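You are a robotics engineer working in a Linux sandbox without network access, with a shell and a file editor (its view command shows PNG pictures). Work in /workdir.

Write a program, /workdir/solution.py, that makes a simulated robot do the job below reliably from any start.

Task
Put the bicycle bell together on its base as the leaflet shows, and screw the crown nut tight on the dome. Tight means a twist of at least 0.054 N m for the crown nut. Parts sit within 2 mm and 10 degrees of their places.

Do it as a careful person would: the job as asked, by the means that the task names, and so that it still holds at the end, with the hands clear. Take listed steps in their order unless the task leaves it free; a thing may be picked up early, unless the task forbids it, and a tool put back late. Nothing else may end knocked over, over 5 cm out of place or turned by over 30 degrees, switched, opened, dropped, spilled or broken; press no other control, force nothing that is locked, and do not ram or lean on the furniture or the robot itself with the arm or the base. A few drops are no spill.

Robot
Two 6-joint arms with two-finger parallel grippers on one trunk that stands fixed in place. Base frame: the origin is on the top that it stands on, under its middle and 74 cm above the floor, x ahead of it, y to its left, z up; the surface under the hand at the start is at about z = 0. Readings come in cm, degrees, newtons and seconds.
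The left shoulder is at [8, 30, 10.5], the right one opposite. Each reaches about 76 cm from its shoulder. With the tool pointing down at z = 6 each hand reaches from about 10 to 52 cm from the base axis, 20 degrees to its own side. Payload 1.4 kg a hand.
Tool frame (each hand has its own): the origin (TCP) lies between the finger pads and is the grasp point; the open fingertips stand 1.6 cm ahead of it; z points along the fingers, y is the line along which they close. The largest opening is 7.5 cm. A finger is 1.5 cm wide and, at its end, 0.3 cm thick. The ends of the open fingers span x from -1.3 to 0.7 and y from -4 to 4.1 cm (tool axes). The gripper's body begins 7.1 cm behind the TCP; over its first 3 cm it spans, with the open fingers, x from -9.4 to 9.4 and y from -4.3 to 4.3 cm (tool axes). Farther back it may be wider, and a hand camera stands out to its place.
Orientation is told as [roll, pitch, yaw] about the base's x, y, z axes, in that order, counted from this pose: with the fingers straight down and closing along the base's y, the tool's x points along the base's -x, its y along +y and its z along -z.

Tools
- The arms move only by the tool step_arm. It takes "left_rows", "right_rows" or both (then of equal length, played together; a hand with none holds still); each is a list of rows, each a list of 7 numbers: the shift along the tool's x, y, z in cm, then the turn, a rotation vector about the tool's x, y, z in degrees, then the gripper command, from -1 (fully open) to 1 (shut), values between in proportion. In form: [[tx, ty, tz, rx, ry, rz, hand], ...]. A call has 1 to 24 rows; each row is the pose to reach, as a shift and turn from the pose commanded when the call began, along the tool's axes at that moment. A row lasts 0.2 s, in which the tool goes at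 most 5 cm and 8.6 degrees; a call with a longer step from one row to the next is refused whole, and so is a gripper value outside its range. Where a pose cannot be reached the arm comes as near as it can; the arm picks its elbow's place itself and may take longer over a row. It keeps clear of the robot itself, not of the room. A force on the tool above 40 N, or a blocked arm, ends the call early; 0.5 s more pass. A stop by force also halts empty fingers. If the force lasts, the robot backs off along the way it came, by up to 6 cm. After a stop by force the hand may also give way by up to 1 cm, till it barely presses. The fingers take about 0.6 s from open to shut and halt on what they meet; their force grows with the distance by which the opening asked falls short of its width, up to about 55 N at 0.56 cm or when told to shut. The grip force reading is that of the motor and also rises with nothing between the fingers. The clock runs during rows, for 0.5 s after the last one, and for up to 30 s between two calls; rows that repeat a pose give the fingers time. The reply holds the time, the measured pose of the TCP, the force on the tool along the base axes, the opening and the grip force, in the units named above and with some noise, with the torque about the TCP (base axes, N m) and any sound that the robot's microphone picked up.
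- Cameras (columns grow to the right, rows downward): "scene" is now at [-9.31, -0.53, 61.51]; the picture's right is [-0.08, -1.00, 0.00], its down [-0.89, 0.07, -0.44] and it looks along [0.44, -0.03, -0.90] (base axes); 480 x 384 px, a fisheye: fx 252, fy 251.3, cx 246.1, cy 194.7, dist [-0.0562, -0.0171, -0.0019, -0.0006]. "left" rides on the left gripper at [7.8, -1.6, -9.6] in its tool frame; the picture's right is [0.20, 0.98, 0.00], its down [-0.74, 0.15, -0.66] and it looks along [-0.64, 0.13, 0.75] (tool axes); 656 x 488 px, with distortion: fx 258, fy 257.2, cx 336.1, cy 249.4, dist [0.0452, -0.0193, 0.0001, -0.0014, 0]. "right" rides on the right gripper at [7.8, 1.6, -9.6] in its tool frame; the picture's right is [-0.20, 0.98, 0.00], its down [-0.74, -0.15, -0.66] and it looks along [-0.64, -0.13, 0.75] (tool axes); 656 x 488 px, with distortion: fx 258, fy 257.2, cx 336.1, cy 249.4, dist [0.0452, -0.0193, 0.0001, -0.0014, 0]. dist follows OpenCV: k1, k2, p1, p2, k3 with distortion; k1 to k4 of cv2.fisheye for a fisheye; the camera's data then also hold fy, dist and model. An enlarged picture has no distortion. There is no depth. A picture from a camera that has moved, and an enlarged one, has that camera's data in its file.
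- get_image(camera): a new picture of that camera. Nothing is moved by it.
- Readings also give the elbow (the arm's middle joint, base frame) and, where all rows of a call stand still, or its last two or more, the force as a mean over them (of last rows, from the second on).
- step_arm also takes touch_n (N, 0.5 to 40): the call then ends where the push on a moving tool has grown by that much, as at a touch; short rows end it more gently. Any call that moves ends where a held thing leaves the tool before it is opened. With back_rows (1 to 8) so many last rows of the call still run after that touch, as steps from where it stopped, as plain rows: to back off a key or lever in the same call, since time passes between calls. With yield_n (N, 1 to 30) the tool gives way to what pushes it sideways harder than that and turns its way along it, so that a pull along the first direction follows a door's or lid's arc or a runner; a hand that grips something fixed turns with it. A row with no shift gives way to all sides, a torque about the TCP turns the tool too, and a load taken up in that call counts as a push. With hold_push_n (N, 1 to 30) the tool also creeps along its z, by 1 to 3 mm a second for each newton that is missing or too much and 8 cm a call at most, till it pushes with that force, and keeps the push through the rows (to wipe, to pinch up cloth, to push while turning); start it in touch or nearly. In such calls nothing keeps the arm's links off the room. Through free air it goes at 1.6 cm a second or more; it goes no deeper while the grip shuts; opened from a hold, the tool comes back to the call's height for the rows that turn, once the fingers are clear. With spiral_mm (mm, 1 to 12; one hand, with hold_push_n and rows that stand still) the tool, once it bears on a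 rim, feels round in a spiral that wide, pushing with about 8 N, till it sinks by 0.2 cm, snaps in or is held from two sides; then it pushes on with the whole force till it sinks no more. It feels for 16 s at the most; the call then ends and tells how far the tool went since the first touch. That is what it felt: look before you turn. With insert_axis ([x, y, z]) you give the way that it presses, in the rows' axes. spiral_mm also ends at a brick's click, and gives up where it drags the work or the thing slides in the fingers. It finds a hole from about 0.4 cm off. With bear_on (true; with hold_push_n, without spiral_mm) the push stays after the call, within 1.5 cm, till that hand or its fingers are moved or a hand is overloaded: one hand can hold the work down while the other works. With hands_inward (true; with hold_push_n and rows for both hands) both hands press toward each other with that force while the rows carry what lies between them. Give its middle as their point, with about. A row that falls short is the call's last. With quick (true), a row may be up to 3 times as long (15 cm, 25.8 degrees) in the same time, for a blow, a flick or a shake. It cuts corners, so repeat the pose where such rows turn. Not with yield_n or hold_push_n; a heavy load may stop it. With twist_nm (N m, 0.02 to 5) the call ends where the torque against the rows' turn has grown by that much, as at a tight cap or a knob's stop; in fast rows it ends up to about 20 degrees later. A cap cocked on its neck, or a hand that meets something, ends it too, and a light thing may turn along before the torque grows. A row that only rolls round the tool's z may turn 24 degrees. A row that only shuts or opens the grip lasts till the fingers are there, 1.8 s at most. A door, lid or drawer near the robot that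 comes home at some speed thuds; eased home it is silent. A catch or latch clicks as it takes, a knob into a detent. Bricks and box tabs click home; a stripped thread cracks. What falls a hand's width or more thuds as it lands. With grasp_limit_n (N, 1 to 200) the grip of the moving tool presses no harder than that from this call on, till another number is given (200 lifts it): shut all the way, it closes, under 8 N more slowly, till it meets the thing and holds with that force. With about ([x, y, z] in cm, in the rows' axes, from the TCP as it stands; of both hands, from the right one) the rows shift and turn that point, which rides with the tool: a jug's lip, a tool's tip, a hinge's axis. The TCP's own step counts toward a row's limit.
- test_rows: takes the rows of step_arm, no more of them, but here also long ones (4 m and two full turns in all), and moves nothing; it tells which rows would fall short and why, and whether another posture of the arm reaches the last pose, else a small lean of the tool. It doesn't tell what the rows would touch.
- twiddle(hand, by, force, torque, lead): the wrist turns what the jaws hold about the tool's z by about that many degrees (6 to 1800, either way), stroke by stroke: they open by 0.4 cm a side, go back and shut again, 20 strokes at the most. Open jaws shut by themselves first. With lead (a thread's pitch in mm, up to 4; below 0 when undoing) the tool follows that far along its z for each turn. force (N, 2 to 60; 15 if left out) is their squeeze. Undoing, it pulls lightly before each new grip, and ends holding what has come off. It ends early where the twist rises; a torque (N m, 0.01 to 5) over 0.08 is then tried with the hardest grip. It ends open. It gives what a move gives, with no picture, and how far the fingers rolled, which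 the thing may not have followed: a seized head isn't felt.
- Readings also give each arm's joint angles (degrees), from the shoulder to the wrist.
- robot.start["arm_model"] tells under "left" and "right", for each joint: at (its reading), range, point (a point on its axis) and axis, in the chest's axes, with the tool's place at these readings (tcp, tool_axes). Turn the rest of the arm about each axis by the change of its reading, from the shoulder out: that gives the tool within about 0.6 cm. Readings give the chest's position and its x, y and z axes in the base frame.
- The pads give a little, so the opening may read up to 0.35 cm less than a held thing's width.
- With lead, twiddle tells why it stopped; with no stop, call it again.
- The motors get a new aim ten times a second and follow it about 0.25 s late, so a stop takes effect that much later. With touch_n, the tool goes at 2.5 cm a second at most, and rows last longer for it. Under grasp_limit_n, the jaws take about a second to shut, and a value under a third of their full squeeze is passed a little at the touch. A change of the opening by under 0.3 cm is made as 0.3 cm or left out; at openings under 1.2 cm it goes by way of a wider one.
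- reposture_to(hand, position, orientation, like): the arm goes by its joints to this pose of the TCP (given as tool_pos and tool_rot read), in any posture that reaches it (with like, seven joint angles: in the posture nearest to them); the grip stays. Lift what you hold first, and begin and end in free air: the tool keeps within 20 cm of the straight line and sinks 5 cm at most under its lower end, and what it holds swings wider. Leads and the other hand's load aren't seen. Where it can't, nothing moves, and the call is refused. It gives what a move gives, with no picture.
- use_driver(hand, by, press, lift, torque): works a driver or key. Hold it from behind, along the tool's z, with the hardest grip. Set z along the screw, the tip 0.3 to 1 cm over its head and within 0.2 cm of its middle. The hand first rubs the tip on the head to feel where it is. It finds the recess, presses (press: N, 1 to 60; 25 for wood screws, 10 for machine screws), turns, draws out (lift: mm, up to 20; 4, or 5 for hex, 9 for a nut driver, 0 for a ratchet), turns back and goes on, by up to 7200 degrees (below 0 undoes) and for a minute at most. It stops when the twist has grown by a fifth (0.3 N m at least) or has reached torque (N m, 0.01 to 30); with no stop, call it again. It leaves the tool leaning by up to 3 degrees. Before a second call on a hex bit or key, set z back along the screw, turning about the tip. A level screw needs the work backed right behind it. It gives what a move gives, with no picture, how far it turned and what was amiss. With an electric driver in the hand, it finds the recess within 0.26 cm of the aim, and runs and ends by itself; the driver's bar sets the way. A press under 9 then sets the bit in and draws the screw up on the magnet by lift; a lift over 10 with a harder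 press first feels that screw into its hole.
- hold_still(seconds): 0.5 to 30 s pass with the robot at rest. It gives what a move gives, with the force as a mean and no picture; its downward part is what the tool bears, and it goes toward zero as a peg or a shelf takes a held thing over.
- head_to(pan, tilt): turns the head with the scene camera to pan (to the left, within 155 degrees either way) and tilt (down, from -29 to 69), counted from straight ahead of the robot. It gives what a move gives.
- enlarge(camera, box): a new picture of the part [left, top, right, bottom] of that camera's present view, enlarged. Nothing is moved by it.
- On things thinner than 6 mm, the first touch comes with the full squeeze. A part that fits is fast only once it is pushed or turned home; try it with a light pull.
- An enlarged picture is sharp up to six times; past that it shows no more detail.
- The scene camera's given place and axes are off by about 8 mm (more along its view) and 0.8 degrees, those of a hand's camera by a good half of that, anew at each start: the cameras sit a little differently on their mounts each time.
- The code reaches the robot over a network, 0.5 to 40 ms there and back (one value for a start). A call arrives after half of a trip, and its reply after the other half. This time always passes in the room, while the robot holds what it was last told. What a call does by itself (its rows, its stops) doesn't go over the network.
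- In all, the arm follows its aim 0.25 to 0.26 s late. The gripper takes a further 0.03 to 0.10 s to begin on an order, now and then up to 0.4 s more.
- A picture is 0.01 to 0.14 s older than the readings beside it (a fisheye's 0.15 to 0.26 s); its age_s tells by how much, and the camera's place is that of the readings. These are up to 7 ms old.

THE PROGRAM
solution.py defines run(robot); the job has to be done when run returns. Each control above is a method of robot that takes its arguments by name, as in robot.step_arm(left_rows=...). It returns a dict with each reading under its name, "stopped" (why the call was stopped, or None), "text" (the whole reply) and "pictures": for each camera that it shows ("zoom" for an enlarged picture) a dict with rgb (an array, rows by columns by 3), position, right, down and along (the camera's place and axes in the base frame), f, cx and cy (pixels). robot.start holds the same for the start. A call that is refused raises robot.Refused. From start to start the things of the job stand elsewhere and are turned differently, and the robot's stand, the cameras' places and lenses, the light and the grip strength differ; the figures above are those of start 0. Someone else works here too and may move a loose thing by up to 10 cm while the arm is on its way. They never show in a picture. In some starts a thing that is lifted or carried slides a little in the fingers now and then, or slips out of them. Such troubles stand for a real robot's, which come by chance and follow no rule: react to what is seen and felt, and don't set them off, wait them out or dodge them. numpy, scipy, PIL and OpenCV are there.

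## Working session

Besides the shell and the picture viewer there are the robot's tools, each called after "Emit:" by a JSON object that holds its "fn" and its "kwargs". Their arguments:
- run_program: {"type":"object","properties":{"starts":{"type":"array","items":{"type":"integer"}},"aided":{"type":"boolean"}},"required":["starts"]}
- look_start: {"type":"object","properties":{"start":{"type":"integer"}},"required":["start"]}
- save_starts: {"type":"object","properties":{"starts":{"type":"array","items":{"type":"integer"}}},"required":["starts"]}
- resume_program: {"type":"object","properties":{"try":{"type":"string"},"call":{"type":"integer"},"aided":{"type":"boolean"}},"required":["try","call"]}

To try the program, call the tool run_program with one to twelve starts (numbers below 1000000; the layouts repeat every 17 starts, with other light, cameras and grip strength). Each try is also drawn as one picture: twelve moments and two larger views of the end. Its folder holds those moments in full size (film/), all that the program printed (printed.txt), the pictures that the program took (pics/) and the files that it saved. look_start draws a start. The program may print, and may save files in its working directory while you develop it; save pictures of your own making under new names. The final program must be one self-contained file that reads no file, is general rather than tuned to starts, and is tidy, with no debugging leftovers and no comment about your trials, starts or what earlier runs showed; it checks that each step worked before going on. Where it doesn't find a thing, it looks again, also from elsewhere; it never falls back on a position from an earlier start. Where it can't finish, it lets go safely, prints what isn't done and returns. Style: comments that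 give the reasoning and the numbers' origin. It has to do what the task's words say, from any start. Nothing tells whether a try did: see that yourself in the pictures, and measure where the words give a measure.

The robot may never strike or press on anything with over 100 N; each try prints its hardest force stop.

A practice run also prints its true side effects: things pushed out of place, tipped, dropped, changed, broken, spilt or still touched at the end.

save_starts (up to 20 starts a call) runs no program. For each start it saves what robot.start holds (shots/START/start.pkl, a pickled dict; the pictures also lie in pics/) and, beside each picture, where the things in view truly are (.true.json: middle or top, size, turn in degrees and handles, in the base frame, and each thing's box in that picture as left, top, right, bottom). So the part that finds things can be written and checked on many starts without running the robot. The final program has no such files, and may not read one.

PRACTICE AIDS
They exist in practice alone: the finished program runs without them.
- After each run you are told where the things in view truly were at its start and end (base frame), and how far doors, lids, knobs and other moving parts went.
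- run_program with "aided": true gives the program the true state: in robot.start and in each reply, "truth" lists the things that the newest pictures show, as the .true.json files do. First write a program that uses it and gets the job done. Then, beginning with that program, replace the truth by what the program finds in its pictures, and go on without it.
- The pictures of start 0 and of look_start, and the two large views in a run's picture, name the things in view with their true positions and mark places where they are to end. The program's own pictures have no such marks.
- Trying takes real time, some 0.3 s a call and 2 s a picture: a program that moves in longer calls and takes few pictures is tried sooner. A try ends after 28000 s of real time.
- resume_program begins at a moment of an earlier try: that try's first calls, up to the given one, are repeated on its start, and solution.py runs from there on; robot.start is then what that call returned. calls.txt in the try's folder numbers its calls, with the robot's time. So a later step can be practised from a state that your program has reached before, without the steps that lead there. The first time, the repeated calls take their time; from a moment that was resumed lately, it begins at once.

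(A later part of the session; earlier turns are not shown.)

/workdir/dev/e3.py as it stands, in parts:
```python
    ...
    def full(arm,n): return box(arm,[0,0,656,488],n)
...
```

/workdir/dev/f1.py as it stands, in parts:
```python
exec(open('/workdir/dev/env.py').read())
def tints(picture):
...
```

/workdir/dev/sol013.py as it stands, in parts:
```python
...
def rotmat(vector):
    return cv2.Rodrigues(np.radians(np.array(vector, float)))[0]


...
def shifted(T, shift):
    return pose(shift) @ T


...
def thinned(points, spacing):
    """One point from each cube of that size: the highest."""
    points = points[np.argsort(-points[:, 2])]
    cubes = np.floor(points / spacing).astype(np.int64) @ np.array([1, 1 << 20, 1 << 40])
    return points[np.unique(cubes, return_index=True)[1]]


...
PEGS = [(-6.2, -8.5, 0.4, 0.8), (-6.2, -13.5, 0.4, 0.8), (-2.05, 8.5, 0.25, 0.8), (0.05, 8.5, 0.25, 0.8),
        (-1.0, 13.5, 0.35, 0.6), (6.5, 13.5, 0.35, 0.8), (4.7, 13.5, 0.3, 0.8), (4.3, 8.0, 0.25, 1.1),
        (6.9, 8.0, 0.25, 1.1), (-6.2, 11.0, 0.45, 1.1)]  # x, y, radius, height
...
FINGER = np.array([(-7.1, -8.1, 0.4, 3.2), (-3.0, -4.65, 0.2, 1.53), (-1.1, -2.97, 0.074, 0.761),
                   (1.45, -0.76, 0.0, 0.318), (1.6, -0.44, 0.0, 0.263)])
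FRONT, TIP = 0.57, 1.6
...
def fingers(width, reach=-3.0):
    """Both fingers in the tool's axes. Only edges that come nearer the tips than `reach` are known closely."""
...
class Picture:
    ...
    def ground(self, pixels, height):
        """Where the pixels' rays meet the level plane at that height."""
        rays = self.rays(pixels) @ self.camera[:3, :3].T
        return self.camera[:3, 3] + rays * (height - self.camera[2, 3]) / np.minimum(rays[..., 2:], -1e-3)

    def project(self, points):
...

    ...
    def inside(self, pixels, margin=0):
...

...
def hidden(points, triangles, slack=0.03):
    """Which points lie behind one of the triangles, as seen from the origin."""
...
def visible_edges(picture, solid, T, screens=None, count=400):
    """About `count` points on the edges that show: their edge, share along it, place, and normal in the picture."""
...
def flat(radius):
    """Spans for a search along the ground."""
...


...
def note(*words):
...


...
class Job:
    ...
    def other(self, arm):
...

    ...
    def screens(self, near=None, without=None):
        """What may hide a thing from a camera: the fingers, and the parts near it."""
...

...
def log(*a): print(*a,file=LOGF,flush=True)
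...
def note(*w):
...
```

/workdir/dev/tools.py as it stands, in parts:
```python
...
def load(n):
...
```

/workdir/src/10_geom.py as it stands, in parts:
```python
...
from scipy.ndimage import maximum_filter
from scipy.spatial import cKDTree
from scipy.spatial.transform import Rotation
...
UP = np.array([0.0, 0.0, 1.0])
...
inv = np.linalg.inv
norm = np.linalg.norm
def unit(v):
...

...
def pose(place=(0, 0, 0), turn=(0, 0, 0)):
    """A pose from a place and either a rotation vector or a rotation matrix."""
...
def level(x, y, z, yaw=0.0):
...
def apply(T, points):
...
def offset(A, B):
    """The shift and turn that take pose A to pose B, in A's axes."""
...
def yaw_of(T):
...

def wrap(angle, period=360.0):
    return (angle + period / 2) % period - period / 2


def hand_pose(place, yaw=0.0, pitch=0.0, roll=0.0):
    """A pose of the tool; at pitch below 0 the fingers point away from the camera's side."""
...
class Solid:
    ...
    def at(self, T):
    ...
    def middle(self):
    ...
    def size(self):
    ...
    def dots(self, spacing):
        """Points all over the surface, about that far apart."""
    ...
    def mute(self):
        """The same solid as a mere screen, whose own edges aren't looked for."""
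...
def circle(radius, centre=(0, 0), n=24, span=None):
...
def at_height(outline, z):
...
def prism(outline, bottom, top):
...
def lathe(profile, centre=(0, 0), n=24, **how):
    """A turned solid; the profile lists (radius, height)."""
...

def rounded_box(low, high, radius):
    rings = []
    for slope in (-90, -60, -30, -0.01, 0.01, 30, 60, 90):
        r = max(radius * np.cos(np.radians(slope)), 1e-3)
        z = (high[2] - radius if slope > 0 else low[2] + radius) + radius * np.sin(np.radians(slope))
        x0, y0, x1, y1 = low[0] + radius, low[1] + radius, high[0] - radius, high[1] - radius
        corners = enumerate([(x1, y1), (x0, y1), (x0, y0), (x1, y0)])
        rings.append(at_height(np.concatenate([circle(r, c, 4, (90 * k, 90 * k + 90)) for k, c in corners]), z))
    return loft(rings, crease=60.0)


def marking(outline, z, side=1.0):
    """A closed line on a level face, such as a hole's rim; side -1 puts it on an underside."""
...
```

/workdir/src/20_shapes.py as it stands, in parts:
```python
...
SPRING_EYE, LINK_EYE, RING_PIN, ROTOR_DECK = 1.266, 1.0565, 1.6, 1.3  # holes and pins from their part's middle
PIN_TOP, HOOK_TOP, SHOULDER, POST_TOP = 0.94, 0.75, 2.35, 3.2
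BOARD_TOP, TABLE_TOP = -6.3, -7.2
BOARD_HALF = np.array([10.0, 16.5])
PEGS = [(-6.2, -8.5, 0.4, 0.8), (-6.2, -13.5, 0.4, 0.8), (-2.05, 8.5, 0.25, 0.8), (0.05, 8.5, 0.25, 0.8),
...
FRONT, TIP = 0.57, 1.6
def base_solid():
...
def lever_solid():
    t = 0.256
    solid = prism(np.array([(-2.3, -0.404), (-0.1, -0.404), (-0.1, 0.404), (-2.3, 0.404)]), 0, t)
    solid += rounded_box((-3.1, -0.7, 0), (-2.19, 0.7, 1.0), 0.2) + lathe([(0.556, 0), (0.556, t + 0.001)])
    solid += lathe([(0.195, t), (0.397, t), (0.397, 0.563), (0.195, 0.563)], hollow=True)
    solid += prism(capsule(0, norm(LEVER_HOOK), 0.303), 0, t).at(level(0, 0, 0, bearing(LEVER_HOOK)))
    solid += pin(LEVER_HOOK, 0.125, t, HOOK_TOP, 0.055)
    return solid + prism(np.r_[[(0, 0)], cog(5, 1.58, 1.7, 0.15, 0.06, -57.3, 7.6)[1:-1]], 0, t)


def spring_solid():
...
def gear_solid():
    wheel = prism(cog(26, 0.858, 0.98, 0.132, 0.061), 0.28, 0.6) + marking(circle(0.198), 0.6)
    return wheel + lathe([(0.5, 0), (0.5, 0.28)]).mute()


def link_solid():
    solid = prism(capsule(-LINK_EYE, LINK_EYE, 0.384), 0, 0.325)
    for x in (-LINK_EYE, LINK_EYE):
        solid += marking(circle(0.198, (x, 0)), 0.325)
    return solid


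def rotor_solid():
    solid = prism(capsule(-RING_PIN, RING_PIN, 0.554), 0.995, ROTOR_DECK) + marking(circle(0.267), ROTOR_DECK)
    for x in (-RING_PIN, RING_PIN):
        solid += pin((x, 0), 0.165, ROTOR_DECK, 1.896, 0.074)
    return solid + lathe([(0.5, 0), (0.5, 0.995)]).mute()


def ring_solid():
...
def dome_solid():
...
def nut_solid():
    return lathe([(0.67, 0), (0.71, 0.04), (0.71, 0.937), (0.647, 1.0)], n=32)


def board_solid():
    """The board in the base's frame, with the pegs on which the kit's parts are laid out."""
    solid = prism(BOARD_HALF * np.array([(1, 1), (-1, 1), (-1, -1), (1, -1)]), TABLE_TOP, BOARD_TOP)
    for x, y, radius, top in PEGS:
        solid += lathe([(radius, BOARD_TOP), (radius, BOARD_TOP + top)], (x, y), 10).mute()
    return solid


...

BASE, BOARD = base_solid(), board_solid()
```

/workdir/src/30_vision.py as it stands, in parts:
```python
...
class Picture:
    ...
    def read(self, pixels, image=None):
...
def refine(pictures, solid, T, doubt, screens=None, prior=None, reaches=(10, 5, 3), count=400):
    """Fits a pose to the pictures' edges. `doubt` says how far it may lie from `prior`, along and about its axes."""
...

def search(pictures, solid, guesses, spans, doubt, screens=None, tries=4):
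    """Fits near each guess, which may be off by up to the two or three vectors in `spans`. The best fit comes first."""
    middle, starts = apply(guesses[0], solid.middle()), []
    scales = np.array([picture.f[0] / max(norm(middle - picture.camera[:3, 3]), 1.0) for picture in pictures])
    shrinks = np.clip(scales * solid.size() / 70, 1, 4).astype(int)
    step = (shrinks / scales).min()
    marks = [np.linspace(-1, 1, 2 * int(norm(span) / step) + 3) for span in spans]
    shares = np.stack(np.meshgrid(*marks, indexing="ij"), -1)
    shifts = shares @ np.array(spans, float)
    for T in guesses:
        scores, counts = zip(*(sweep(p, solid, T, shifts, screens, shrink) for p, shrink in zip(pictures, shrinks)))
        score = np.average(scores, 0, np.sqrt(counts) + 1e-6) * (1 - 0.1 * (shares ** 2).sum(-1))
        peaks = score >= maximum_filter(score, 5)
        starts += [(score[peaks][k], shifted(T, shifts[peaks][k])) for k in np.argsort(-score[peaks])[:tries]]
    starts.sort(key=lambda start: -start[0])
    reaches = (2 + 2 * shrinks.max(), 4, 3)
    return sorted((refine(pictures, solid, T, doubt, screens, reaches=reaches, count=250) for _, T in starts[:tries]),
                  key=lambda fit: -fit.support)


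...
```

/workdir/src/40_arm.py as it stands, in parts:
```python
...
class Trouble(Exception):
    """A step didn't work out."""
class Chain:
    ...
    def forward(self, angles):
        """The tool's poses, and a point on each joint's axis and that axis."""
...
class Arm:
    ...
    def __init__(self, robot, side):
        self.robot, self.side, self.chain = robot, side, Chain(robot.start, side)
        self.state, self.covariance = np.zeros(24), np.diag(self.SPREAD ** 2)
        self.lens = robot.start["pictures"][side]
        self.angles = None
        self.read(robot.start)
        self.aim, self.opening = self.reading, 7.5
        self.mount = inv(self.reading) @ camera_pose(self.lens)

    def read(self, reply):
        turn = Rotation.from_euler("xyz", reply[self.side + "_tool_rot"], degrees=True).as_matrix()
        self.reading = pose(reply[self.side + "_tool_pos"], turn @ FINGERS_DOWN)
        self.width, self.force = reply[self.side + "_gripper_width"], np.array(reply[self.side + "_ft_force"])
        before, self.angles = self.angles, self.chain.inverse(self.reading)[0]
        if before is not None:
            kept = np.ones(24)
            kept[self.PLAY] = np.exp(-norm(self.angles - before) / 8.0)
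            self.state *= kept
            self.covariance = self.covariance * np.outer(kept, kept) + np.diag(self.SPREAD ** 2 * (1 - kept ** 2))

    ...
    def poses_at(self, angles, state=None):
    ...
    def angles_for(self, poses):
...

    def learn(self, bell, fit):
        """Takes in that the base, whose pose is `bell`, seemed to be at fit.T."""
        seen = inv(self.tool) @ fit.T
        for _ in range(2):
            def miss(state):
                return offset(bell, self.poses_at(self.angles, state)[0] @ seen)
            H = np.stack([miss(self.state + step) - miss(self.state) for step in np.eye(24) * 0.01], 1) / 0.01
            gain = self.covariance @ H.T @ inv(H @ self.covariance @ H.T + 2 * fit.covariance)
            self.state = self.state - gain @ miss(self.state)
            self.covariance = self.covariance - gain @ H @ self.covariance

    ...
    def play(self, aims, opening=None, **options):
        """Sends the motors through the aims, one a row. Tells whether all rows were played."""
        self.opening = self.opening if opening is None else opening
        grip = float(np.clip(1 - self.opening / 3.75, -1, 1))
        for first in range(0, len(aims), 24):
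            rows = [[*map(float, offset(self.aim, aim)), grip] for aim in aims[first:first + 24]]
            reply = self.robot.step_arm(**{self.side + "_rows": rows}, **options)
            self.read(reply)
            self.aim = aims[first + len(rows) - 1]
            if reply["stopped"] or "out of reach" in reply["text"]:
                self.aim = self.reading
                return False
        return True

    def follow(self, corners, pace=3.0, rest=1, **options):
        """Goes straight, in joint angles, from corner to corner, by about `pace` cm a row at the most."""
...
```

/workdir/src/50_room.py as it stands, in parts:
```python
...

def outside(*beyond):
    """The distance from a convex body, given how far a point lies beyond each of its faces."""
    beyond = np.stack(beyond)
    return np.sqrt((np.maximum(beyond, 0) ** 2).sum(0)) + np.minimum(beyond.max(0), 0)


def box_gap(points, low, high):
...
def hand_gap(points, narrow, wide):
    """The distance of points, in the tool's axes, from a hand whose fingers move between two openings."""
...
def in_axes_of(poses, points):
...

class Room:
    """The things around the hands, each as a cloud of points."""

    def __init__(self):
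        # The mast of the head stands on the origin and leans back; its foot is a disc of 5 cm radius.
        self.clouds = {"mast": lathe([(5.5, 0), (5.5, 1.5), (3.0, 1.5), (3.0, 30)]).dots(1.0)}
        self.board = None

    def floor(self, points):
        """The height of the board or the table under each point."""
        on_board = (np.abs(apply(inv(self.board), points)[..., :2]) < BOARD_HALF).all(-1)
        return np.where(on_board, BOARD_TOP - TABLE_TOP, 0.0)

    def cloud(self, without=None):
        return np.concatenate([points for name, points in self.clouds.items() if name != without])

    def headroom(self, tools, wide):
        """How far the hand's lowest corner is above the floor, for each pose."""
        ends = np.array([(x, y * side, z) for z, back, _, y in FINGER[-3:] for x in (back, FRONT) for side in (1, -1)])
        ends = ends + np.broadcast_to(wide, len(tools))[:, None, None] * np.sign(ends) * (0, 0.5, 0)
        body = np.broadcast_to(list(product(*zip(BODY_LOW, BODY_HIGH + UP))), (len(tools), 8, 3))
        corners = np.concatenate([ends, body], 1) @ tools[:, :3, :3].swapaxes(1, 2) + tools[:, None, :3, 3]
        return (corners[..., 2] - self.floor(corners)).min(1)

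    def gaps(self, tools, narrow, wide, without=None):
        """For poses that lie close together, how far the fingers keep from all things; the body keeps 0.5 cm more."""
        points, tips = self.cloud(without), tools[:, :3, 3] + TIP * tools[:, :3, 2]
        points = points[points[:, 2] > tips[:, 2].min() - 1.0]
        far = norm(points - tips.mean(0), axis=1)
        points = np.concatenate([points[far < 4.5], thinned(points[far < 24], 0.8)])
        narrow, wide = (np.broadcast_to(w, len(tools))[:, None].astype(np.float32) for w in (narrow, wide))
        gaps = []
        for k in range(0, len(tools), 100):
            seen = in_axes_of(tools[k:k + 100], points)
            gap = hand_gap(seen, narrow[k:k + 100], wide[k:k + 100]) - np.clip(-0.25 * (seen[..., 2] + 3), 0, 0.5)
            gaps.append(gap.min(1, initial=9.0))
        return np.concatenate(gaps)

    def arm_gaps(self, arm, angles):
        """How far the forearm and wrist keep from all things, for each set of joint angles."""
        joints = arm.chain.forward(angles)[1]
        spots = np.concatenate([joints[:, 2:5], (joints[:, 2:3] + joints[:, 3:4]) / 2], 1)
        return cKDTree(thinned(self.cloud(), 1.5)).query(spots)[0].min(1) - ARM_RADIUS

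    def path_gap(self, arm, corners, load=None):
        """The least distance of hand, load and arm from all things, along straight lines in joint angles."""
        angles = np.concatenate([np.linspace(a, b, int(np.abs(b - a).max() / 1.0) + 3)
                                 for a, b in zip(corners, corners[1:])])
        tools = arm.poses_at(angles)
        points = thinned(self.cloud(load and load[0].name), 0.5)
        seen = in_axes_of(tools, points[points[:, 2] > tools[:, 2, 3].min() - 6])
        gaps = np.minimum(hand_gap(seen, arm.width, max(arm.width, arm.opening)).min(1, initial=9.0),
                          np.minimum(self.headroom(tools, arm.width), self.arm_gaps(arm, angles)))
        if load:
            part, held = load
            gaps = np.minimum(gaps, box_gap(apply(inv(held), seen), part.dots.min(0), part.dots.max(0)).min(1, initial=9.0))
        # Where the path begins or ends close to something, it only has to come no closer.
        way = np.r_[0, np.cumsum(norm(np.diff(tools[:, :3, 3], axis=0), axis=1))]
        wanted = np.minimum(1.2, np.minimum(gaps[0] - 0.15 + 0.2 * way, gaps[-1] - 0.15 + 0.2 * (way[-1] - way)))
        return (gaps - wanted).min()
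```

View /workdir/pics/m.png

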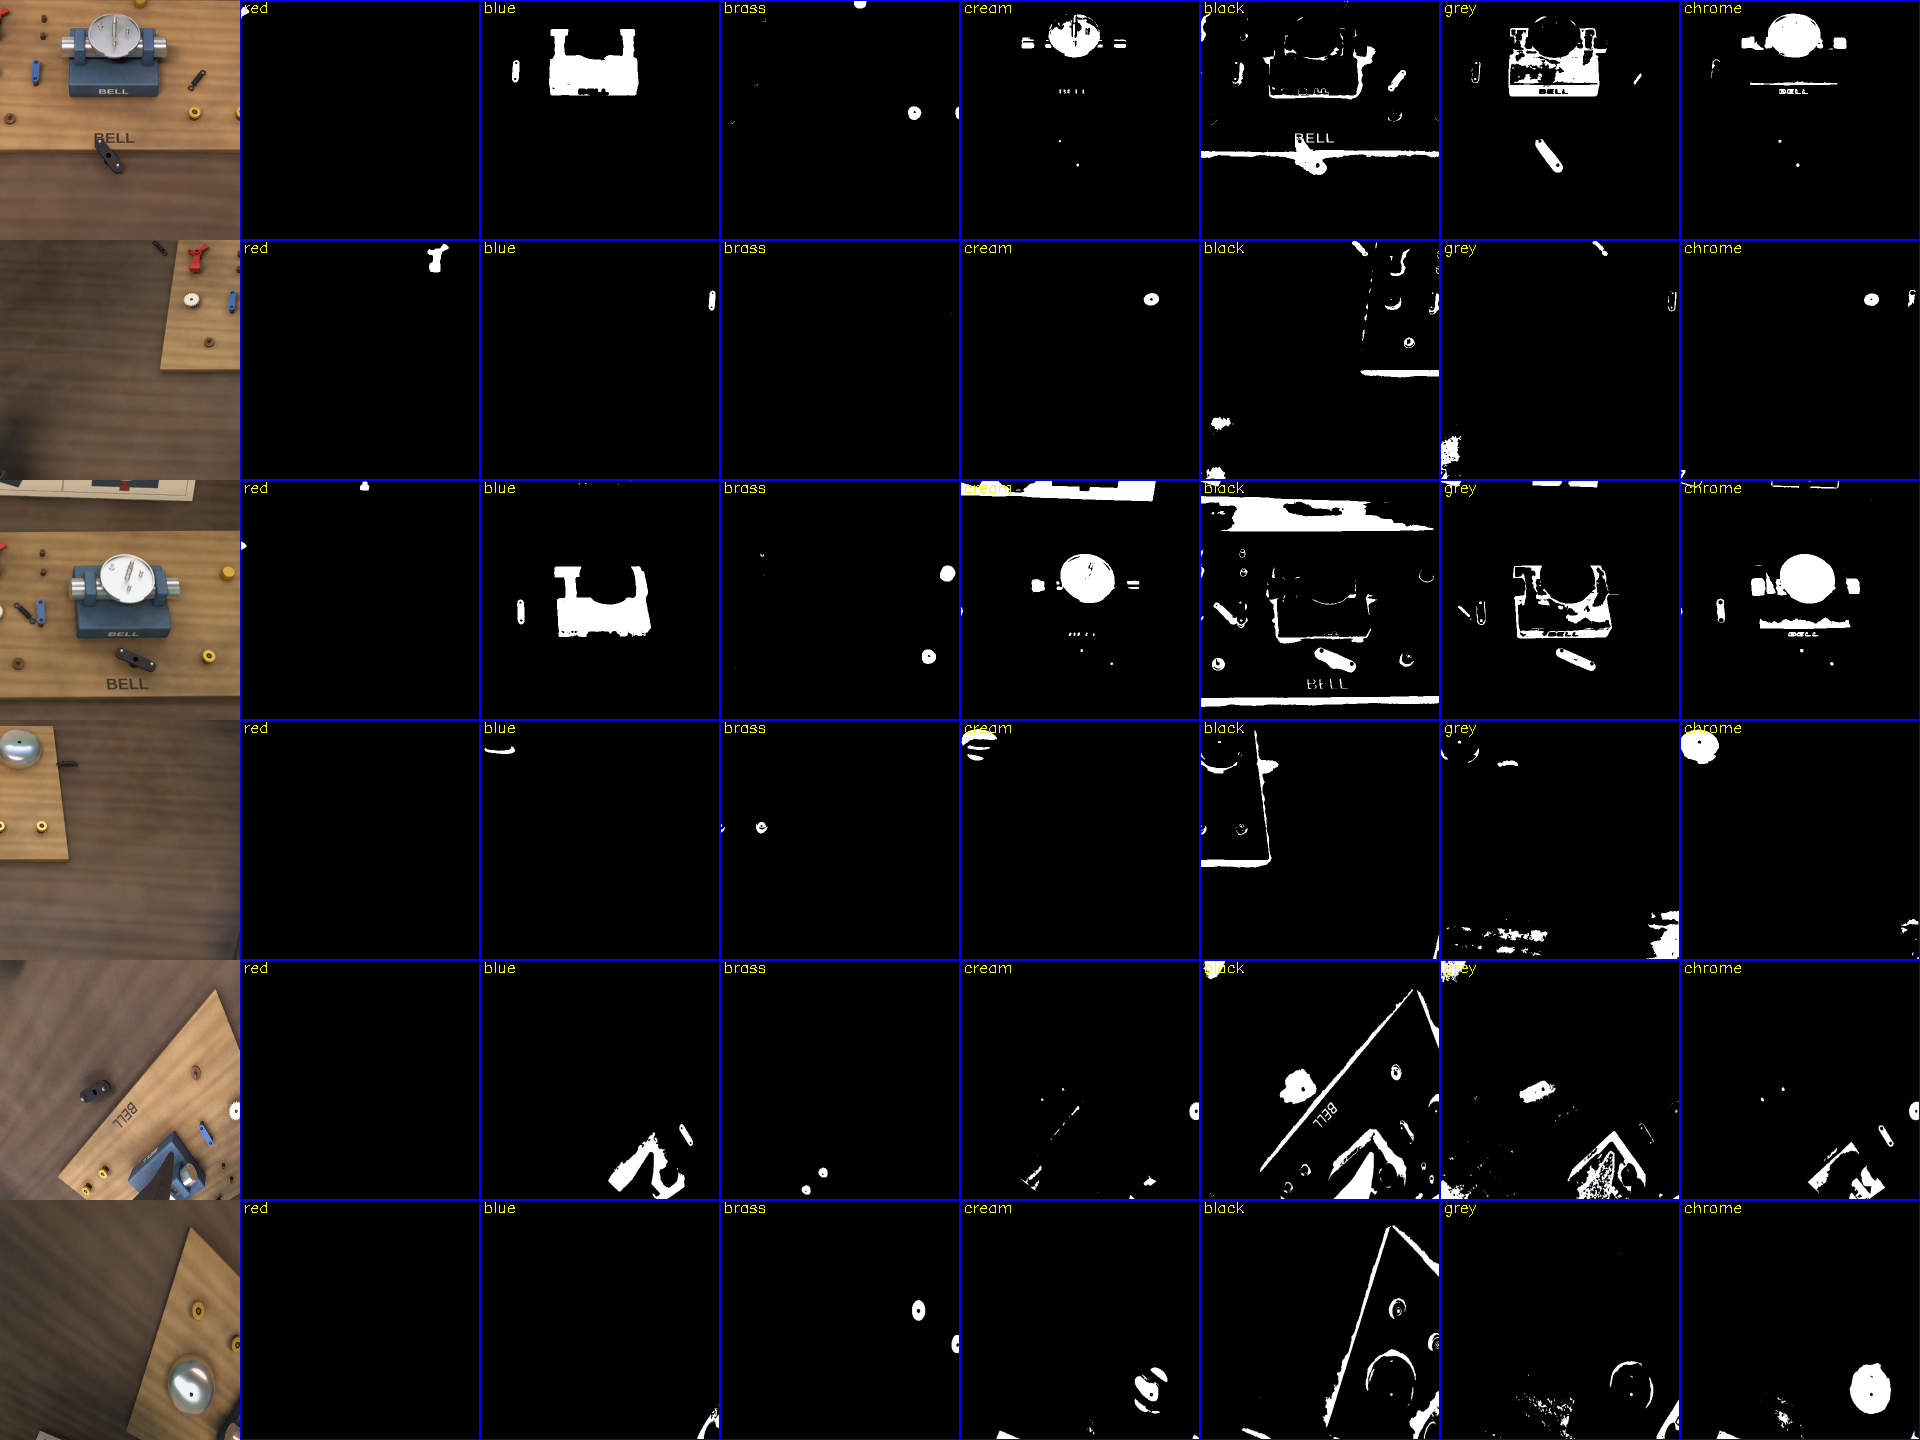

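```bash
cd /workdir && cp -r src dev/src_013 && python3 - <<'EOF'
import re
def sub(path, old, new, count=1):
    s=open(path).read(); assert s.count(old)>=1, (path, old); open(path,'w').write(s.replace(old,new,count))
g='src/10_geom.py'
sub(g,"from scipy.spatial import cKDTree","from scipy.spatial import ConvexHull, cKDTree")
sub(g,'''def wrap(angle''','''def angle_between(a, b):
    return np.degrees(np.arccos(np.clip((unit(a) * unit(b)).sum(-1), -1, 1)))


def turn_between(a, b):
    """The shortest turn, as a rotation vector, that takes direction a to direction b."""
    axis = np.cross(a, b)
    return angle_between(a, b) * unit(axis if norm(axis) > 1e-6 else np.cross(a, (0.0, 1.0, 0.0)))


def wrap(angle''')
sub(g,'''def rounded_box(''','''def block(low, high):
    return prism(np.array([low[:2], (high[0], low[1]), high[:2], (low[0], high[1])]), low[2], high[2])


def tube(start, end, radius):
    return lathe([(radius, 0), (radius, norm(end - start))], n=8).at(pose(start, turn_between(UP, end - start)))


def rounded_box(''')
s='src/20_shapes.py'
sub(s,"PIN_TOP, HOOK_TOP, SHOULDER, POST_TOP = 0.94, 0.75, 2.35, 3.2\n","PIN_TOP, HOOK_TOP, SHOULDER, POST_TOP = 0.94, 0.75, 2.35, 3.2\nDOME_SEAT, NUT_SEAT, THREAD_TOP = 0.5, 2.62, 3.11  # heights of undersides; the last is the nut's where it meets the thread\n")
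sub(s,"    solid = prism(np.array([(-2.3, -0.404), (-0.1, -0.404), (-0.1, 0.404), (-2.3, 0.404)]), 0, t)\n","    solid = block((-2.3, -0.404, 0), (-0.1, 0.404, t)) + marking(circle(0.195), 0, -1)\n")
sub(s,"    return wheel + lathe([(0.5, 0), (0.5, 0.28)]).mute()","    return wheel + lathe([(0.5, 0), (0.5, 0.28)]).mute() + marking(circle(0.198), 0, -1)")
sub(s,"        solid += marking(circle(0.198, (x, 0)), 0.325)\n","        solid += marking(circle(0.198, (x, 0)), 0.325) + marking(circle(0.198, (x, 0)), 0, -1)\n")
sub(s,"    return solid + lathe([(0.5, 0), (0.5, 0.995)]).mute()","    return solid + lathe([(0.5, 0), (0.5, 0.995)]).mute() + marking(circle(0.267), 0, -1)")
sub(s,"(0.647, 1.0)], n=32)","(0.647, 1.0)], n=32) + marking(circle(0.2), 0, -1)")
sub(s,"    solid = prism(BOARD_HALF * np.array([(1, 1), (-1, 1), (-1, -1), (1, -1)]), TABLE_TOP, BOARD_TOP)\n","    solid = block((*-BOARD_HALF, TABLE_TOP), (*BOARD_HALF, BOARD_TOP))\n")
sub(s,"BASE, BOARD = base_solid(), board_solid()\n",'''BASE, BOARD = base_solid(), board_solid()
# The leaflet is an A3 sheet that leans back by 30 degrees; its frame has its origin below its lower edge.
LEAFLET = block((0, -21, -0.1), (30, 21, 0)).at(pose((0, 0, 0.4), (0, -60, 0)))
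# The mast of the head stands on the origin; its foot is a disc of 5 cm radius.
MAST = lathe([(5.5, 0), (5.5, 1.5), (3.0, 1.5), (3.0, 30)]).mute()
# The gripper's body with its camera, in the tool's axes: the given size, and 1.2 cm more to the sides.
BODY_LOW, BODY_HIGH = np.array([-9.4, -5.5, -15.0]), np.array([10.0, 5.5, -7.1])
ARM_RADIUS = 5.0
''')
v='src/30_vision.py'
sub(v,'''def search(pictures, solid, guesses, spans, doubt, screens=None, tries=4):
    """Fits near each guess, which may be off by up to the two or three vectors in `spans`. The best fit comes first."""
''','''def search(pictures, solid, guesses, spans, doubt, screens=None, tries=4, rough=False):
    """Fits near each guess, which may be off by up to the two or three vectors in `spans`. The best fit comes first.

    Rough guesses, 10 degrees apart, are compared with coarser pictures, and only unlike ones are followed up.
    """
''')
sub(v,"    shrinks = np.clip(scales * solid.size() / 70, 1, 4).astype(int)\n","    shrinks = np.clip(scales * solid.size() / (40 if rough else 70), 1, 8 if rough else 4).astype(int)\n")
sub(v,'''    starts.sort(key=lambda start: -start[0])
    reaches = (2 + 2 * shrinks.max(), 4, 3)
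    return sorted((refine(pictures, solid, T, doubt, screens, reaches=reaches, count=250) for _, T in starts[:tries]),
                  key=lambda fit: -fit.support)
''','''    chosen = []
    for _, T in sorted(starts, key=lambda start: -start[0]):
        gaps = (offset(other, T) for other in chosen)
        if not rough or all(norm(gap[3:]) > 25 or norm(gap[:3]) > 0.4 * solid.size() for gap in gaps):
            chosen.append(T)
        if len(chosen) == tries:
            break
    reaches = (2 + 2 * shrinks.max(), *([7] if shrinks.max() > 4 else []), 4, 3)
    return sorted((refine(pictures, solid, T, doubt, screens, reaches=reaches, count=250) for T in chosen),
                  key=lambda fit: -fit.support)
''')
EOF
cat > src/25_parts.py <<'EOF'

# Colours, as bounds on log(red / green), log(blue / green) and the log of the brightness over that of
# the surroundings. The table has about (0.19, -0.18) and the board (0.23, -0.33).
RED, BLUE = [(0.55, -9, -9), (9, 9, 9)], [(-9, 0.08, -9), (-0.06, 9, 9)]
BRASS, CREAM = [(-0.1, -9, -9), (0.55, -0.48, 9)], [(-0.08, -0.27, 0.25), (0.2, 0.08, 9)]
BLACK, GREY = [(-0.15, -0.26, -9), (0.22, 0.2, -0.22)], [(-0.2, -0.13, -9), (0.14, 0.3, 0.0)]
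CHROME = [(-9, -0.15, -0.2), (0.11, 9, 9)]


class Part:
    """A part, the ways it can lie, and the ways to hold it and to put it in.

    spins: how many turns about its z leave it looking the same; two_faced: so does turning it over.
    holds: (point between the pads, yaw of the hand, width, rolls of the hand) in the part's frame.
    depths: how far the fingertips may pass that point, the best one first.
    holes: where its holes lie. rise: how far above its seat it meets the pins' tops.
    drop: how far above its seat it is let go, so that the fingertips stay off what lies below.
    """

    def __init__(self, name, solid, colour, spins, holds, depths, holes, rise, drop, two_faced=False):
        self.name, self.solid, self.colour, self.rise, self.drop = name, solid, colour, rise, drop
        self.middle, self.size, self.round, self.two_faced = solid.middle(), solid.size(), spins > 2, two_faced
        self.holes = at_height(np.array(holes, float), 0.0)
        self.spins = np.array([level(0, 0, 0, 360.0 * k / spins) for k in range(spins)])
        self.dots = solid.dots(0.1 if self.size < 5 else 0.25)
        self.girth = 0.85 * np.sqrt(np.ptp(self.dots, axis=0)[:2].prod())
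        self.grips, self.widths, self.flaws = [], [], []
        for rank, (point, yaw, width, rolls) in enumerate(holds):
            for roll, depth, pitch in product(rolls, depths, range(-180, 180, 5)):
                # The flat end of a finger has its middle 0.06 from the TCP.
                self.grips.append(hand_pose(point, yaw, pitch, roll) @ pose((-0.06, 0, depth - TIP)))
                self.widths.append(width)
                self.flaws.append(0.1 * rank + 0.02 * abs(roll) + 2.0 * (depths[0] - depth))
        self.grips, self.widths, self.flaws = np.array(self.grips), np.array(self.widths), np.array(self.flaws)
        # It can rest on those faces of its hull that its centre lies over.
        planes = ConvexHull(np.unique(solid.triangles.reshape(-1, 3), axis=0) - self.dots.mean(0)).equations
        planes = planes[np.argsort(-planes[:, 3])]
        stable = np.array([(planes[:, :3] @ (-p[3] * p[:3]) + planes[:, 3]).max() < 1e-4 for p in planes])
        self.rests = self.unlike([UP, *-planes[stable, :3]])

    def unlike(self, ups):
        """Of directions in the part's frame, those that differ by over 25 degrees from all before them."""
        kept = []
        for up in ups:
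            alike = self.spins[:, :3, :3] @ up
            if (up[2] > -0.1 or not self.two_faced) and all(angle_between(alike, other).min() > 25 for other in kept):
                kept.append(unit(up))
        return kept

    def lying(self, up, yaws=None):
        """Its poses with that direction of its own up, its middle over the origin and its lowest point at z = 0."""
        T = pose(turn=turn_between(up, UP)) @ pose(-self.middle)
        if yaws is None:
            period = 360.0 / len(self.spins) if abs(up[2]) > 0.99 else 360.0
            yaws = np.arange(0, period, min(10.0, period / 3))
        return np.array([level(0, 0, -apply(T, self.dots)[:, 2].min(), yaw) @ T for yaw in yaws])

    def like(self, T, other):
        """The pose that looks the same as T and is turned the least from the other one."""
        if self.round:
            return T @ level(0, 0, 0, yaw_of(inv(T) @ other))
        options = T @ self.spins
        return options[np.einsum("nij,ij->n", options[:, :3, :3], other[:3, :3]).argmax()]


def kit():
    """The parts in the leaflet's order."""
    centre, square, rolls = [(0, 0)], [0], (0, 6, -6, 11, -11)
    coil = [((x, 0, 0.3), 0, 0.58, rolls) for x in (0, 0.3, -0.3, 0.6, -0.6)]
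    return [
        Part("thumb lever", lever_solid(), RED, 1, [((-2.645, 0, 0.5), yaw, 1.4, square) for yaw in (0, 180)],
             (0.38, 0.2), centre, PIN_TOP, 0.08),
        Part("lever spring", spring_solid(), BLACK, 2, coil + [((0, 0, 0.1), 90, 3.22, square)], (0.18, 0.12),
             [(-SPRING_EYE, 0), (SPRING_EYE, 0)], HOOK_TOP - 0.255, 0.08),
        Part("double gear", gear_solid(), CREAM, 26, [((0, 0, 0.45), 0, 1.8, square)], (0.2, 0.12), centre, PIN_TOP, 0.12),
        Part("keeper link", link_solid(), BLUE, 2,
             [((0, 0, 0.16), 90, 2.88, square)] + [((x, 0, 0.16), 0, 0.77, square) for x in (0.9, -0.9)], (0.2, 0.12),
             [(-LINK_EYE, 0), (LINK_EYE, 0)], PIN_TOP - 0.6, 0.12, two_faced=True),
        Part("rotor arm", rotor_solid(), GREY, 2, [((0, 0, 1.15), 0, 1.11, square), ((0, 0, 1.15), 90, 4.31, square)],
             (0.3, 0.15), centre, POST_TOP, 0.2),
        *[Part(name, ring_solid(), BRASS, 24, [((0, 0, 0.18), 0, 1.3, square)], (0.22, 0.12), centre, 0.6, 0.15,
               two_faced=True) for name in ("first striker ring", "second striker ring")],
        Part("bell dome", dome_solid(), CHROME, 24, [((0, 0, 0.55), 0, 5.8, square)], (0.38, 0.25), centre, 0.9, 0.1),
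        Part("crown nut", nut_solid(), BRASS, 24, [((0, 0, 0.55), 0, 1.42, square)], (0.38, 0.25), centre,
             POST_TOP - NUT_SEAT, THREAD_TOP - NUT_SEAT),
    ]
EOF
python3 - <<'EOF'
exec(open('/workdir/dev/env.py').read())
t=time.time(); parts=kit(); print(time.time()-t)
for p in parts: print(p.name,p.girth.round(2),p.dots.mean(0),[tuple(u.round(2)) for u in map(np.array,p.rests)].__repr__().replace('np.float64',''))
EOF
```

```text
0.2043898105621338
thumb lever 3.03 [-1.093 -0.008  0.33 ] [((0.0), (0.0), (1.0)), ((-0.17), (0.13), (-0.98)), ((0.19), (0.98), (0.0)), ((0.11), (-0.92), (-0.38)), ((0.21), (-0.94), (0.25)), ((1.0), (-0.0), (0.0))]
lever spring 1.26 [ 0.    -0.001  0.266] [((0.0), (0.0), (1.0)), ((0.0), (0.97), (-0.24)), ((0.0), (0.56), (-0.83))]
double gear 1.66 [0.002 0.001 0.408] [((0.0), (0.0), (1.0)), ((0.0), (-0.0), (-1.0)), ((-0.82), (-0.57), (0.0))]
keeper link 1.26 [-0.     0.001  0.188] [((0.0), (0.0), (1.0)), ((0.0), (-1.0), (-0.0))]
rotor arm 1.86 [0.003 0.001 1.031] [((0.0), (0.0), (1.0)), ((0.0), (-1.0), (0.0)), ((-0.0), (-0.8), (-0.6)), ((-0.0), (0.0), (-1.0)), ((-0.5), (-0.21), (0.84))]
first striker ring 1.1 [ 0.    -0.003  0.192] [((0.0), (0.0), (1.0)), ((-0.1), (1.0), (0.0))]
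second striker ring 1.1 [ 0.    -0.003  0.192] [((0.0), (0.0), (1.0)), ((-0.1), (1.0), (0.0))]
bell dome 4.93 [ 0.002 -0.004  0.947] [((0.0), (0.0), (1.0)), ((-0.0), (-0.0), (-1.0))]
crown nut 1.21 [-0.     0.     0.577] [((0.0), (0.0), (1.0)), ((0.0), (0.0), (-1.0)), ((0.63), (-0.77), (-0.0))]
```

```bash
cd /workdir && python3 - <<'EOF'
def sub(path, old, new, count=1):
    s=open(path).read(); assert s.count(old)>=1, (path, old); open(path,'w').write(s.replace(old,new,count))
r='src/50_room.py'
s=open(r).read()
s=s[:s.index("# The gripper's body with its camera")]+s[s.index("\ndef outside"):s.index("class Room:")]
s+='''class Room:
    """The things around the hands, each as a cloud of points."""

    def __init__(self):
        self.clouds = {"mast": MAST.dots(1.0)}
        self.board = None

    def floor(self, points, inset=0.0):
        """The height of the board or the table under each point."""
        on_board = (np.abs(apply(inv(self.board), points)[..., :2]) < BOARD_HALF - inset).all(-1)
        return np.where(on_board, BOARD_TOP - TABLE_TOP, 0.0)

    def grounded(self, part, T, eye):
        """The pose, slid along the line of sight to the nearest place where table, board or pegs bear the part.

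        One picture tells little about distance. Board and pegs count as a bit smaller than they are, so
        that a part which lies against them isn't taken to lie on them.
        """
        shifts = np.outer(np.arange(-2.0, 2.0, 0.04), unit(apply(T, part.middle) - eye))
        points = apply(T, part.dots[::2]) + shifts[:, None]
        floor, on_board = self.floor(points, 0.3), apply(inv(self.board), points)[..., :2]
        for x, y, radius, top in PEGS:
            floor += top * (norm(on_board - (x, y), axis=-1) < radius - 0.05)
        free = (points[..., 2] - floor).min(1)
        borne = shifts[(free >= 0) & (free < 0.04)]
        return shifted(T, borne[norm(borne, axis=1).argmin()]) if len(borne) else T

    def cloud(self, without=None):
        return np.concatenate([points for name, points in self.clouds.items() if name != without])

    def headroom(self, tools, wide):
        """How far the hand's lowest corner is above the floor, for each pose."""
        ends = np.array([(x, y * side, z) for z, back, _, y in FINGER[-3:] for x in (back, FRONT) for side in (1, -1)])
        ends = ends + np.broadcast_to(wide, len(tools))[:, None, None] * np.sign(ends) * (0, 0.5, 0)
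        body = np.broadcast_to(list(product(*zip(BODY_LOW, BODY_HIGH + UP))), (len(tools), 8, 3))
        corners = np.concatenate([ends, body], 1) @ tools[:, :3, :3].swapaxes(1, 2) + tools[:, None, :3, 3]
        return (corners[..., 2] - self.floor(corners)).min(1)

    def gaps(self, tools, narrow, wide, without=None):
        """For poses that lie close together, how far the fingers keep from all things; the body keeps 0.5 cm more.

        The leaflet's place is known less well than the others, so it counts as 0.7 cm nearer.
        """
        tips = tools[:, :3, 3] + TIP * tools[:, :3, 2]
        points = self.cloud(without)
        points = points[points[:, 2] > tips[:, 2].min() - 1.0]
        far = norm(points - tips.mean(0), axis=1)
        points = np.concatenate([points[far < 4.5], thinned(points[far < 24], 0.8)])
        narrow, wide = (np.broadcast_to(w, len(tools))[:, None].astype(np.float32) for w in (narrow, wide))
        gaps = []
        for k in range(0, len(tools), 50):
            seen = in_axes_of(tools[k:k + 50], points)
            gap = hand_gap(seen, narrow[k:k + 50], wide[k:k + 50]) - np.clip(-0.25 * (seen[..., 2] + 3), 0, 0.5)
            gaps.append(gap.min(1, initial=9.0))
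        return np.concatenate(gaps)

    def arm_gaps(self, arm, angles):
        """How far the forearm and wrist keep from all things, for each set of joint angles."""
        joints = arm.chain.forward(angles)[1]
        spots = np.concatenate([joints[:, 2:5], (joints[:, 2:3] + joints[:, 3:4]) / 2], 1)
        return cKDTree(thinned(self.cloud(), 1.5)).query(spots)[0].min(1) - ARM_RADIUS

    def clearance(self, arm, angles, load=None):
        """The least distance of hand, load and arm from all things, for each set of joint angles."""
        tools = arm.poses_at(angles)
        gaps = np.minimum(self.headroom(tools, arm.width), self.arm_gaps(arm, angles))
        points = thinned(self.cloud(load and load.part.name), 0.5)
        for k, tool in enumerate(tools):
            seen = apply(inv(tool), points[norm(points - tool[:3, 3], axis=1) < 23])
            gaps[k] = hand_gap(seen, arm.width, max(arm.width, arm.opening)).min(initial=gaps[k])
            if load:
                dots = load.part.dots
                gaps[k] = box_gap(apply(inv(load.held), seen), dots.min(0), dots.max(0)).min(initial=gaps[k])
        return gaps

    def path_gap(self, arm, corners, load=None):
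        """By how much straight lines in joint angles keep further from all things than the 1.2 cm they should."""
        angles = np.concatenate([np.linspace(a, b, int(np.abs(b - a).max() / 1.5) + 3)
                                 for a, b in zip(corners, corners[1:])])
        gaps = self.clearance(arm, angles, load)
        # Where the path begins or ends close to something, it only has to come no closer.
        way = np.r_[0, np.cumsum(norm(np.diff(arm.poses_at(angles)[:, :3, 3], axis=0), axis=1))]
        wanted = np.minimum(1.2, np.minimum(gaps[0] - 0.15 + 0.2 * way, gaps[-1] - 0.15 + 0.2 * (way[-1] - way)))
        return (gaps - wanted).min()
'''
s=s.replace('''the body keeps 0.5 cm more.

        The leaflet's place is known less well than the others, so it counts as 0.7 cm nearer.
        """''','''the body keeps 0.5 cm more."""''')
open(r,'w').write(s)
a='src/40_arm.py'
sub(a,'''    def learn(self, bell, fit):''','''    def solid(self, angles=None):
        """The hand and, roughly, the links."""
        angles = self.angles if angles is None else angles
        joints = self.chain.forward(angles)[1][0]
        solid = (fingers(self.width) + block(BODY_LOW, BODY_HIGH)).at(self.poses_at(angles)[0])
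        for start, end in zip(joints[:4], joints[1:5]):
            solid += tube(start, end, ARM_RADIUS)
        return solid.mute()

    def doubt(self, shift, yaw):
        """Allows for the base, which poses are counted from, to have moved on the table by about that much."""
        self.covariance[[6, 7, 11], [6, 7, 11]] += np.square([shift, shift, yaw])

    def learn(self, bell, fit):''')
sub(a,'''        self.lens = robot.start["pictures"][side]
''','''        self.lens = robot.start["pictures"][side]
        self.outward = np.sign(self.chain.points[0, 1])
''')
sub(a,'''        self.width, self.force = reply[self.side + "_gripper_width"], np.array(reply[self.side + "_ft_force"])
''','''        self.width, self.force = reply[self.side + "_gripper_width"], np.array(reply[self.side + "_ft_force"])
        self.twist = -self.reading[:3, 2] @ reply[self.side + "_ft_torque"]
''')
sub(a,'''            reply = self.robot.step_arm(**{self.side + "_rows": rows}, **options)
            self.read(reply)
            self.aim = aims[first + len(rows) - 1]
            if reply["stopped"] or "out of reach" in reply["text"]:
''','''            try:
                reply = self.robot.step_arm(**{self.side + "_rows": rows}, **options)
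            except self.robot.Refused as refusal:
                raise Trouble(f"a move was refused: {refusal}") from None
            self.read(reply)
            self.aim = aims[first + len(rows) - 1]
            if reply["stopped"] or "out of reach" in reply["text"]:
                note("stopped", reply["text"])
''')
EOF
cat > src/55_plan.py <<'EOF'


# ----------------------------------------------------------------------------------------------
# Choosing a hand, a grip and a way.
# ----------------------------------------------------------------------------------------------

TAKE_PLAY, RELEASE_PLAY = 0.7, 0.4  # how much wider than the part the fingers are before and after holding it
MOST_LEAN = 43.0  # beyond that, the gripper's body comes lower than its fingertips


class Plan:
    """A way to move a part: the arm, its grip in the part's frame, and the part's poses before and after."""

    def __init__(self, arm, grip, width, start, goal, merit):
        self.arm, self.grip, self.width, self.start, self.goal, self.merit = arm, grip, width, start, goal, merit


def rate_tools(room, arm, part, tools, widths, play, lift):
    """How good each pose of the tool is for taking or leaving the part; -inf where it can't be had.

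    The hand has to reach that pose and one `lift` above it.
    """
    merits, lean = np.full(len(tools), -np.inf), angle_between(tools[:, :3, 2], -UP)
    k = np.nonzero(lean < MOST_LEAN)[0]
    k = k[room.headroom(tools[k], widths[k] + play) > 0.03]
    if not len(k):
        return merits
    angles = arm.angles_for(tools[k])
    leeway = np.minimum(arm.chain.leeway(angles), arm.chain.leeway(arm.angles_for(shifted(tools[k], UP * lift))))
    k, angles, leeway = (values[leeway > 2.0] for values in (k, angles, leeway))
    if not len(k):
        return merits
    # The fingertips may come close to what lies below them, but should keep off what lies beside them.
    low, beside, above = (room.gaps(shifted(tools[k], UP * h), widths[k], widths[k] + play, part.name)
                          for h in (0, 0.25, 1.2))
    beside = np.minimum(beside, above)
    merit = 4.0 * np.minimum(beside, 0.25) + 0.04 * np.minimum(leeway, 12) - 0.015 * lean[k]
    merits[k] = np.where((low > 0.02) & (beside > 0.04) & (room.arm_gaps(arm, angles) > 0), merit, -np.inf)
    return merits


def rate_grips(room, arm, part, poses, usable, play, lift):
    """The same for each usable grip of the part, in each of its poses."""
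    merits = np.full((len(part.grips), len(poses)), -np.inf)
    tools = (poses[None] @ part.grips[usable, None]).reshape(-1, 4, 4)
    widths = np.repeat(part.widths[usable], len(poses))
    merits[usable] = rate_tools(room, arm, part, tools, widths, play, lift).reshape(-1, len(poses))
    return merits


class Picks:
    """All the ways in which the hands can take a part from where it lies."""

    def __init__(self, room, arms, part, start):
        self.room, self.part, self.starts = room, part, start @ part.spins
        self.merits = {arm: rate_grips(room, arm, part, self.starts, np.ones(len(part.grips), bool), TAKE_PLAY, 1.5)
                       for arm in arms}

    def plan(self, goal, lift, usable=True):
        """The best way to bring the part to that pose with one grip, or None."""
        part, goals, plans = self.part, goal @ self.part.spins, []
        for arm, taking in self.merits.items():
            putting = rate_grips(self.room, arm, part, goals, (taking.max(1) > -np.inf) & usable, RELEASE_PLAY, lift)
            # With the fingers closing along x, the other hand's camera sees between them from the side.
            putting += 0.3 * np.abs(part.grips[:, :3, 1] @ goals[:, 0, :3].T)
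            merits = taking.max(1) + putting.max(1) - part.flaws
            k = merits.argmax()
            if merits[k] > -np.inf:
                plans.append(Plan(arm, part.grips[k], part.widths[k], self.starts[taking[k].argmax()],
                                  goals[putting[k].argmax()], merits[k]))
        return max(plans, key=lambda plan: plan.merit, default=None)


def free_spots(room, part):
    """Up to four level places with room around them, near the middle of both hands' reach."""
    spots = np.array(list(product(np.arange(16, 40, 2.0), np.arange(-24, 25, 2.0), [0.0])))
    around = spots[:, None] + at_height(circle(part.size / 2 + 1.5, n=8), 0)
    floors = room.floor(around)
    spots[:, 2] = floors[:, 0]
    things = room.cloud(part.name)
    free = cKDTree(things[things[:, 2] < 12, :2]).query(spots[:, :2])[0] - part.size / 2
    merits = np.where((np.ptp(floors, axis=1) == 0) & (free > 1.5), np.minimum(free, 6), -np.inf)
    merits -= 0.3 * norm(spots[:, :2] - (28, 0), axis=1)
    chosen = []
    while len(chosen) < 4 and merits.max() > -np.inf:
        chosen.append(spots[merits.argmax()])
        merits[norm(spots - chosen[-1], axis=1) < 7] = -np.inf
    return chosen


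def stops(room, part, T):
    """Poses to lay a part down in on its way from pose T: upright if it may be, else less far from upright."""
    spots, now = free_spots(room, part), T[2, :3]
    for rest in sorted(part.rests, key=lambda up: -up[2]):
        if rest[2] < now[2] - 0.3:
            break
        # A hand turns a part by some 75 degrees between two places; over the last 25 it falls by itself.
        rest = max(part.spins[:, :3, :3] @ rest, key=lambda up: up @ now)
        short = np.clip(angle_between(rest, now) - 75, 0, None)
        if short < 30:
            up = rotmat(short * unit(turn_between(rest, now))) @ rest
            for spot in spots:
                yield shifted(part.lying(up, range(0, 360, 30)), spot + 0.12 * UP)


def within_reach(arm, T):
    """Joint angles for the pose, leaning the fingers outward about their tips as far as the wrist's limit asks."""
    tip = apply(T, TIP * UP)
    axis = unit(np.cross(tip - arm.chain.points[0], UP))
    angles = arm.angles_for([pose(tip, axis * lean) @ pose(-tip) @ T for lean in np.arange(0, 40, 1.5)])
    good = arm.chain.leeway(angles) > 1.0
    if not good.any():
        raise Trouble(f"the {arm.side} hand can't reach {np.round(tip, 1)}")
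    return angles[good.argmax()]


def raised(arm, angles, height):
    """The posture with the shoulder turned up until the TCP is at that height; that never hits the wrist's limit."""
    options = angles - np.outer(np.arange(0, 60, 1.0), np.eye(6)[1])
    high = arm.poses_at(options)[:, 2, 3] >= height
    return options[high.argmax() if high.any() else -1]


def find_way(room, arm, goal, load=None):
    """Corners, in joint angles, of a free way to the goal posture: straight, or over and before the things between."""
    here = arm.angles
    if room.path_gap(arm, [here, goal], load) > 0:
        return [goal]
    for back, height in product((0, 5, 12), (7, 10, 13, 16, 20)):
        ends, tops = [], []
        for T in arm.poses_at([here, goal]):
            # The leaflet stands behind everything else, so a way nearer to the robot passes it.
            T, nearer = shifted(T, UP * np.clip(height - T[2, 3], 0, 7)), (-np.clip(T[0, 3] - 22, 0, back), 0, 0)
            ends.append(within_reach(arm, T))
            tops.append(raised(arm, within_reach(arm, shifted(T, nearer)), height))
        way = [ends[0], *tops, ends[1], goal]
        if room.path_gap(arm, [here] + way, load) > 0:
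            return way
    raise Trouble(f"the {arm.side} hand has no free way")
EOF
cat > src/35_find.py <<'EOF'


# ----------------------------------------------------------------------------------------------
# Finding a part in a picture: colour says where to look, edges say what lies there and how.
# ----------------------------------------------------------------------------------------------

def tinted(picture, colour):
    """1 where the picture has that colour, else 0."""
    if "tints" not in picture.maps:
        tones = np.log(cv2.GaussianBlur(picture.rgb, (0, 0), 1.0) + 8.0)
        light = tones.mean(2)
        around = cv2.medianBlur(np.uint8(40 * cv2.resize(light, (60, 60), interpolation=cv2.INTER_AREA)), 25)
        light -= cv2.resize(around.astype(np.float32), light.shape[::-1]) / 40
        picture.maps["tints"] = np.dstack([tones[..., ::2] - tones[..., 1:2] - picture.cast, light]).astype(np.float16)
    return ((picture.maps["tints"] > colour[0]) & (picture.maps["tints"] < colour[1])).all(2).astype(np.float32)


def silhouette(picture, solid):
    corners = apply(inv(picture.camera), solid.triangles)
    facing = (np.cross(corners[:, 1], corners[:, 2]) * corners[:, 0]).sum(1) < 0
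    corners = picture.project(corners[facing & (corners[..., 2].min(1) > 1)])
    corners = corners[(corners.max(1) > 0).all(1) & (corners.min(1) < (picture.width, picture.height)).all(1)]
    mask = np.zeros(picture.rgb.shape[:2], np.uint8)
    for triangle in corners.astype(np.int32):
        cv2.fillConvexPoly(mask, triangle, 1)
    return cv2.dilate(mask, np.ones((7, 7), np.uint8))


def patches(picture, colour, girth, screens=None):
    """Where patches of that colour and about that many cm across stand out: (clearness, pixel), the clearest first."""
    mask = tinted(picture, colour)
    if screens is not None:
        mask *= 1 - silhouette(picture, screens)
    middle = picture.ground(np.array([picture.width, picture.height]) / 2, 1.0)
    shrink = max(1.0, girth * picture.f[0] / apply(inv(picture.camera), middle)[2] / 8)
    mask = cv2.resize(mask, None, fx=1 / shrink, fy=1 / shrink, interpolation=cv2.INTER_AREA)
    near, far = (cv2.GaussianBlur(mask, (0, 0), blur, borderType=cv2.BORDER_REPLICATE) for blur in (2.5, 6.0))
    score = near - 1.3 * far
    rows, columns = np.nonzero((score >= maximum_filter(score, 9)) & (score > 0.04))
    return sorted(zip(score[rows, columns], (np.c_[columns, rows] + 0.5) * shrink), key=lambda patch: -patch[0])


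def judge(pictures, part, fit, screens):
    """Scores a fit by the length of the edges that it explains, less those it doesn't, and by the part's colour."""
    fit.score = 0.0
    for picture in pictures:
        dots = apply(inv(picture.camera) @ fit.T, part.dots[::3])
        pixels = picture.project(dots)
        pixels = pixels[picture.inside(pixels) & ~hidden(dots, apply(inv(picture.camera), screens.triangles))]
        colour = picture.read(pixels, tinted(picture, part.colour)).mean() if len(pixels) else 0.0
        # Asked for that many points, visible_edges gives one every 2 pixels.
        length = 2 * len(visible_edges(picture, part.solid, fit.T, screens, 10000)[0]) * dots[0, 2] / picture.f[0]
        fit.score += (fit.support - 0.4) * np.sqrt(length / part.size) * min(1.0, 0.2 + 2 * colour) / len(pictures)
    return fit


def identify(picture, part, point, radius, screens):
    """How the part may lie, if it rests within `radius` of a point on the floor. The likeliest fit comes first.

    The distance is only roughly known, since board and pegs raise a part by up to 1.7 cm.
    """
    fits = []
    for rest in part.rests:
        guesses = shifted(part.lying(rest), point)
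        found = search([picture], part.solid, guesses, flat(radius), (0.6, 0.6, 0.6, 1, 1, 1) if abs(rest[2]) < 2 else None, screens, 2, True)
        fits += [judge([picture], part, fit, screens) for fit in found]
    return sorted(fits, key=lambda fit: -fit.score)
EOF
```

```text
(no output)
```

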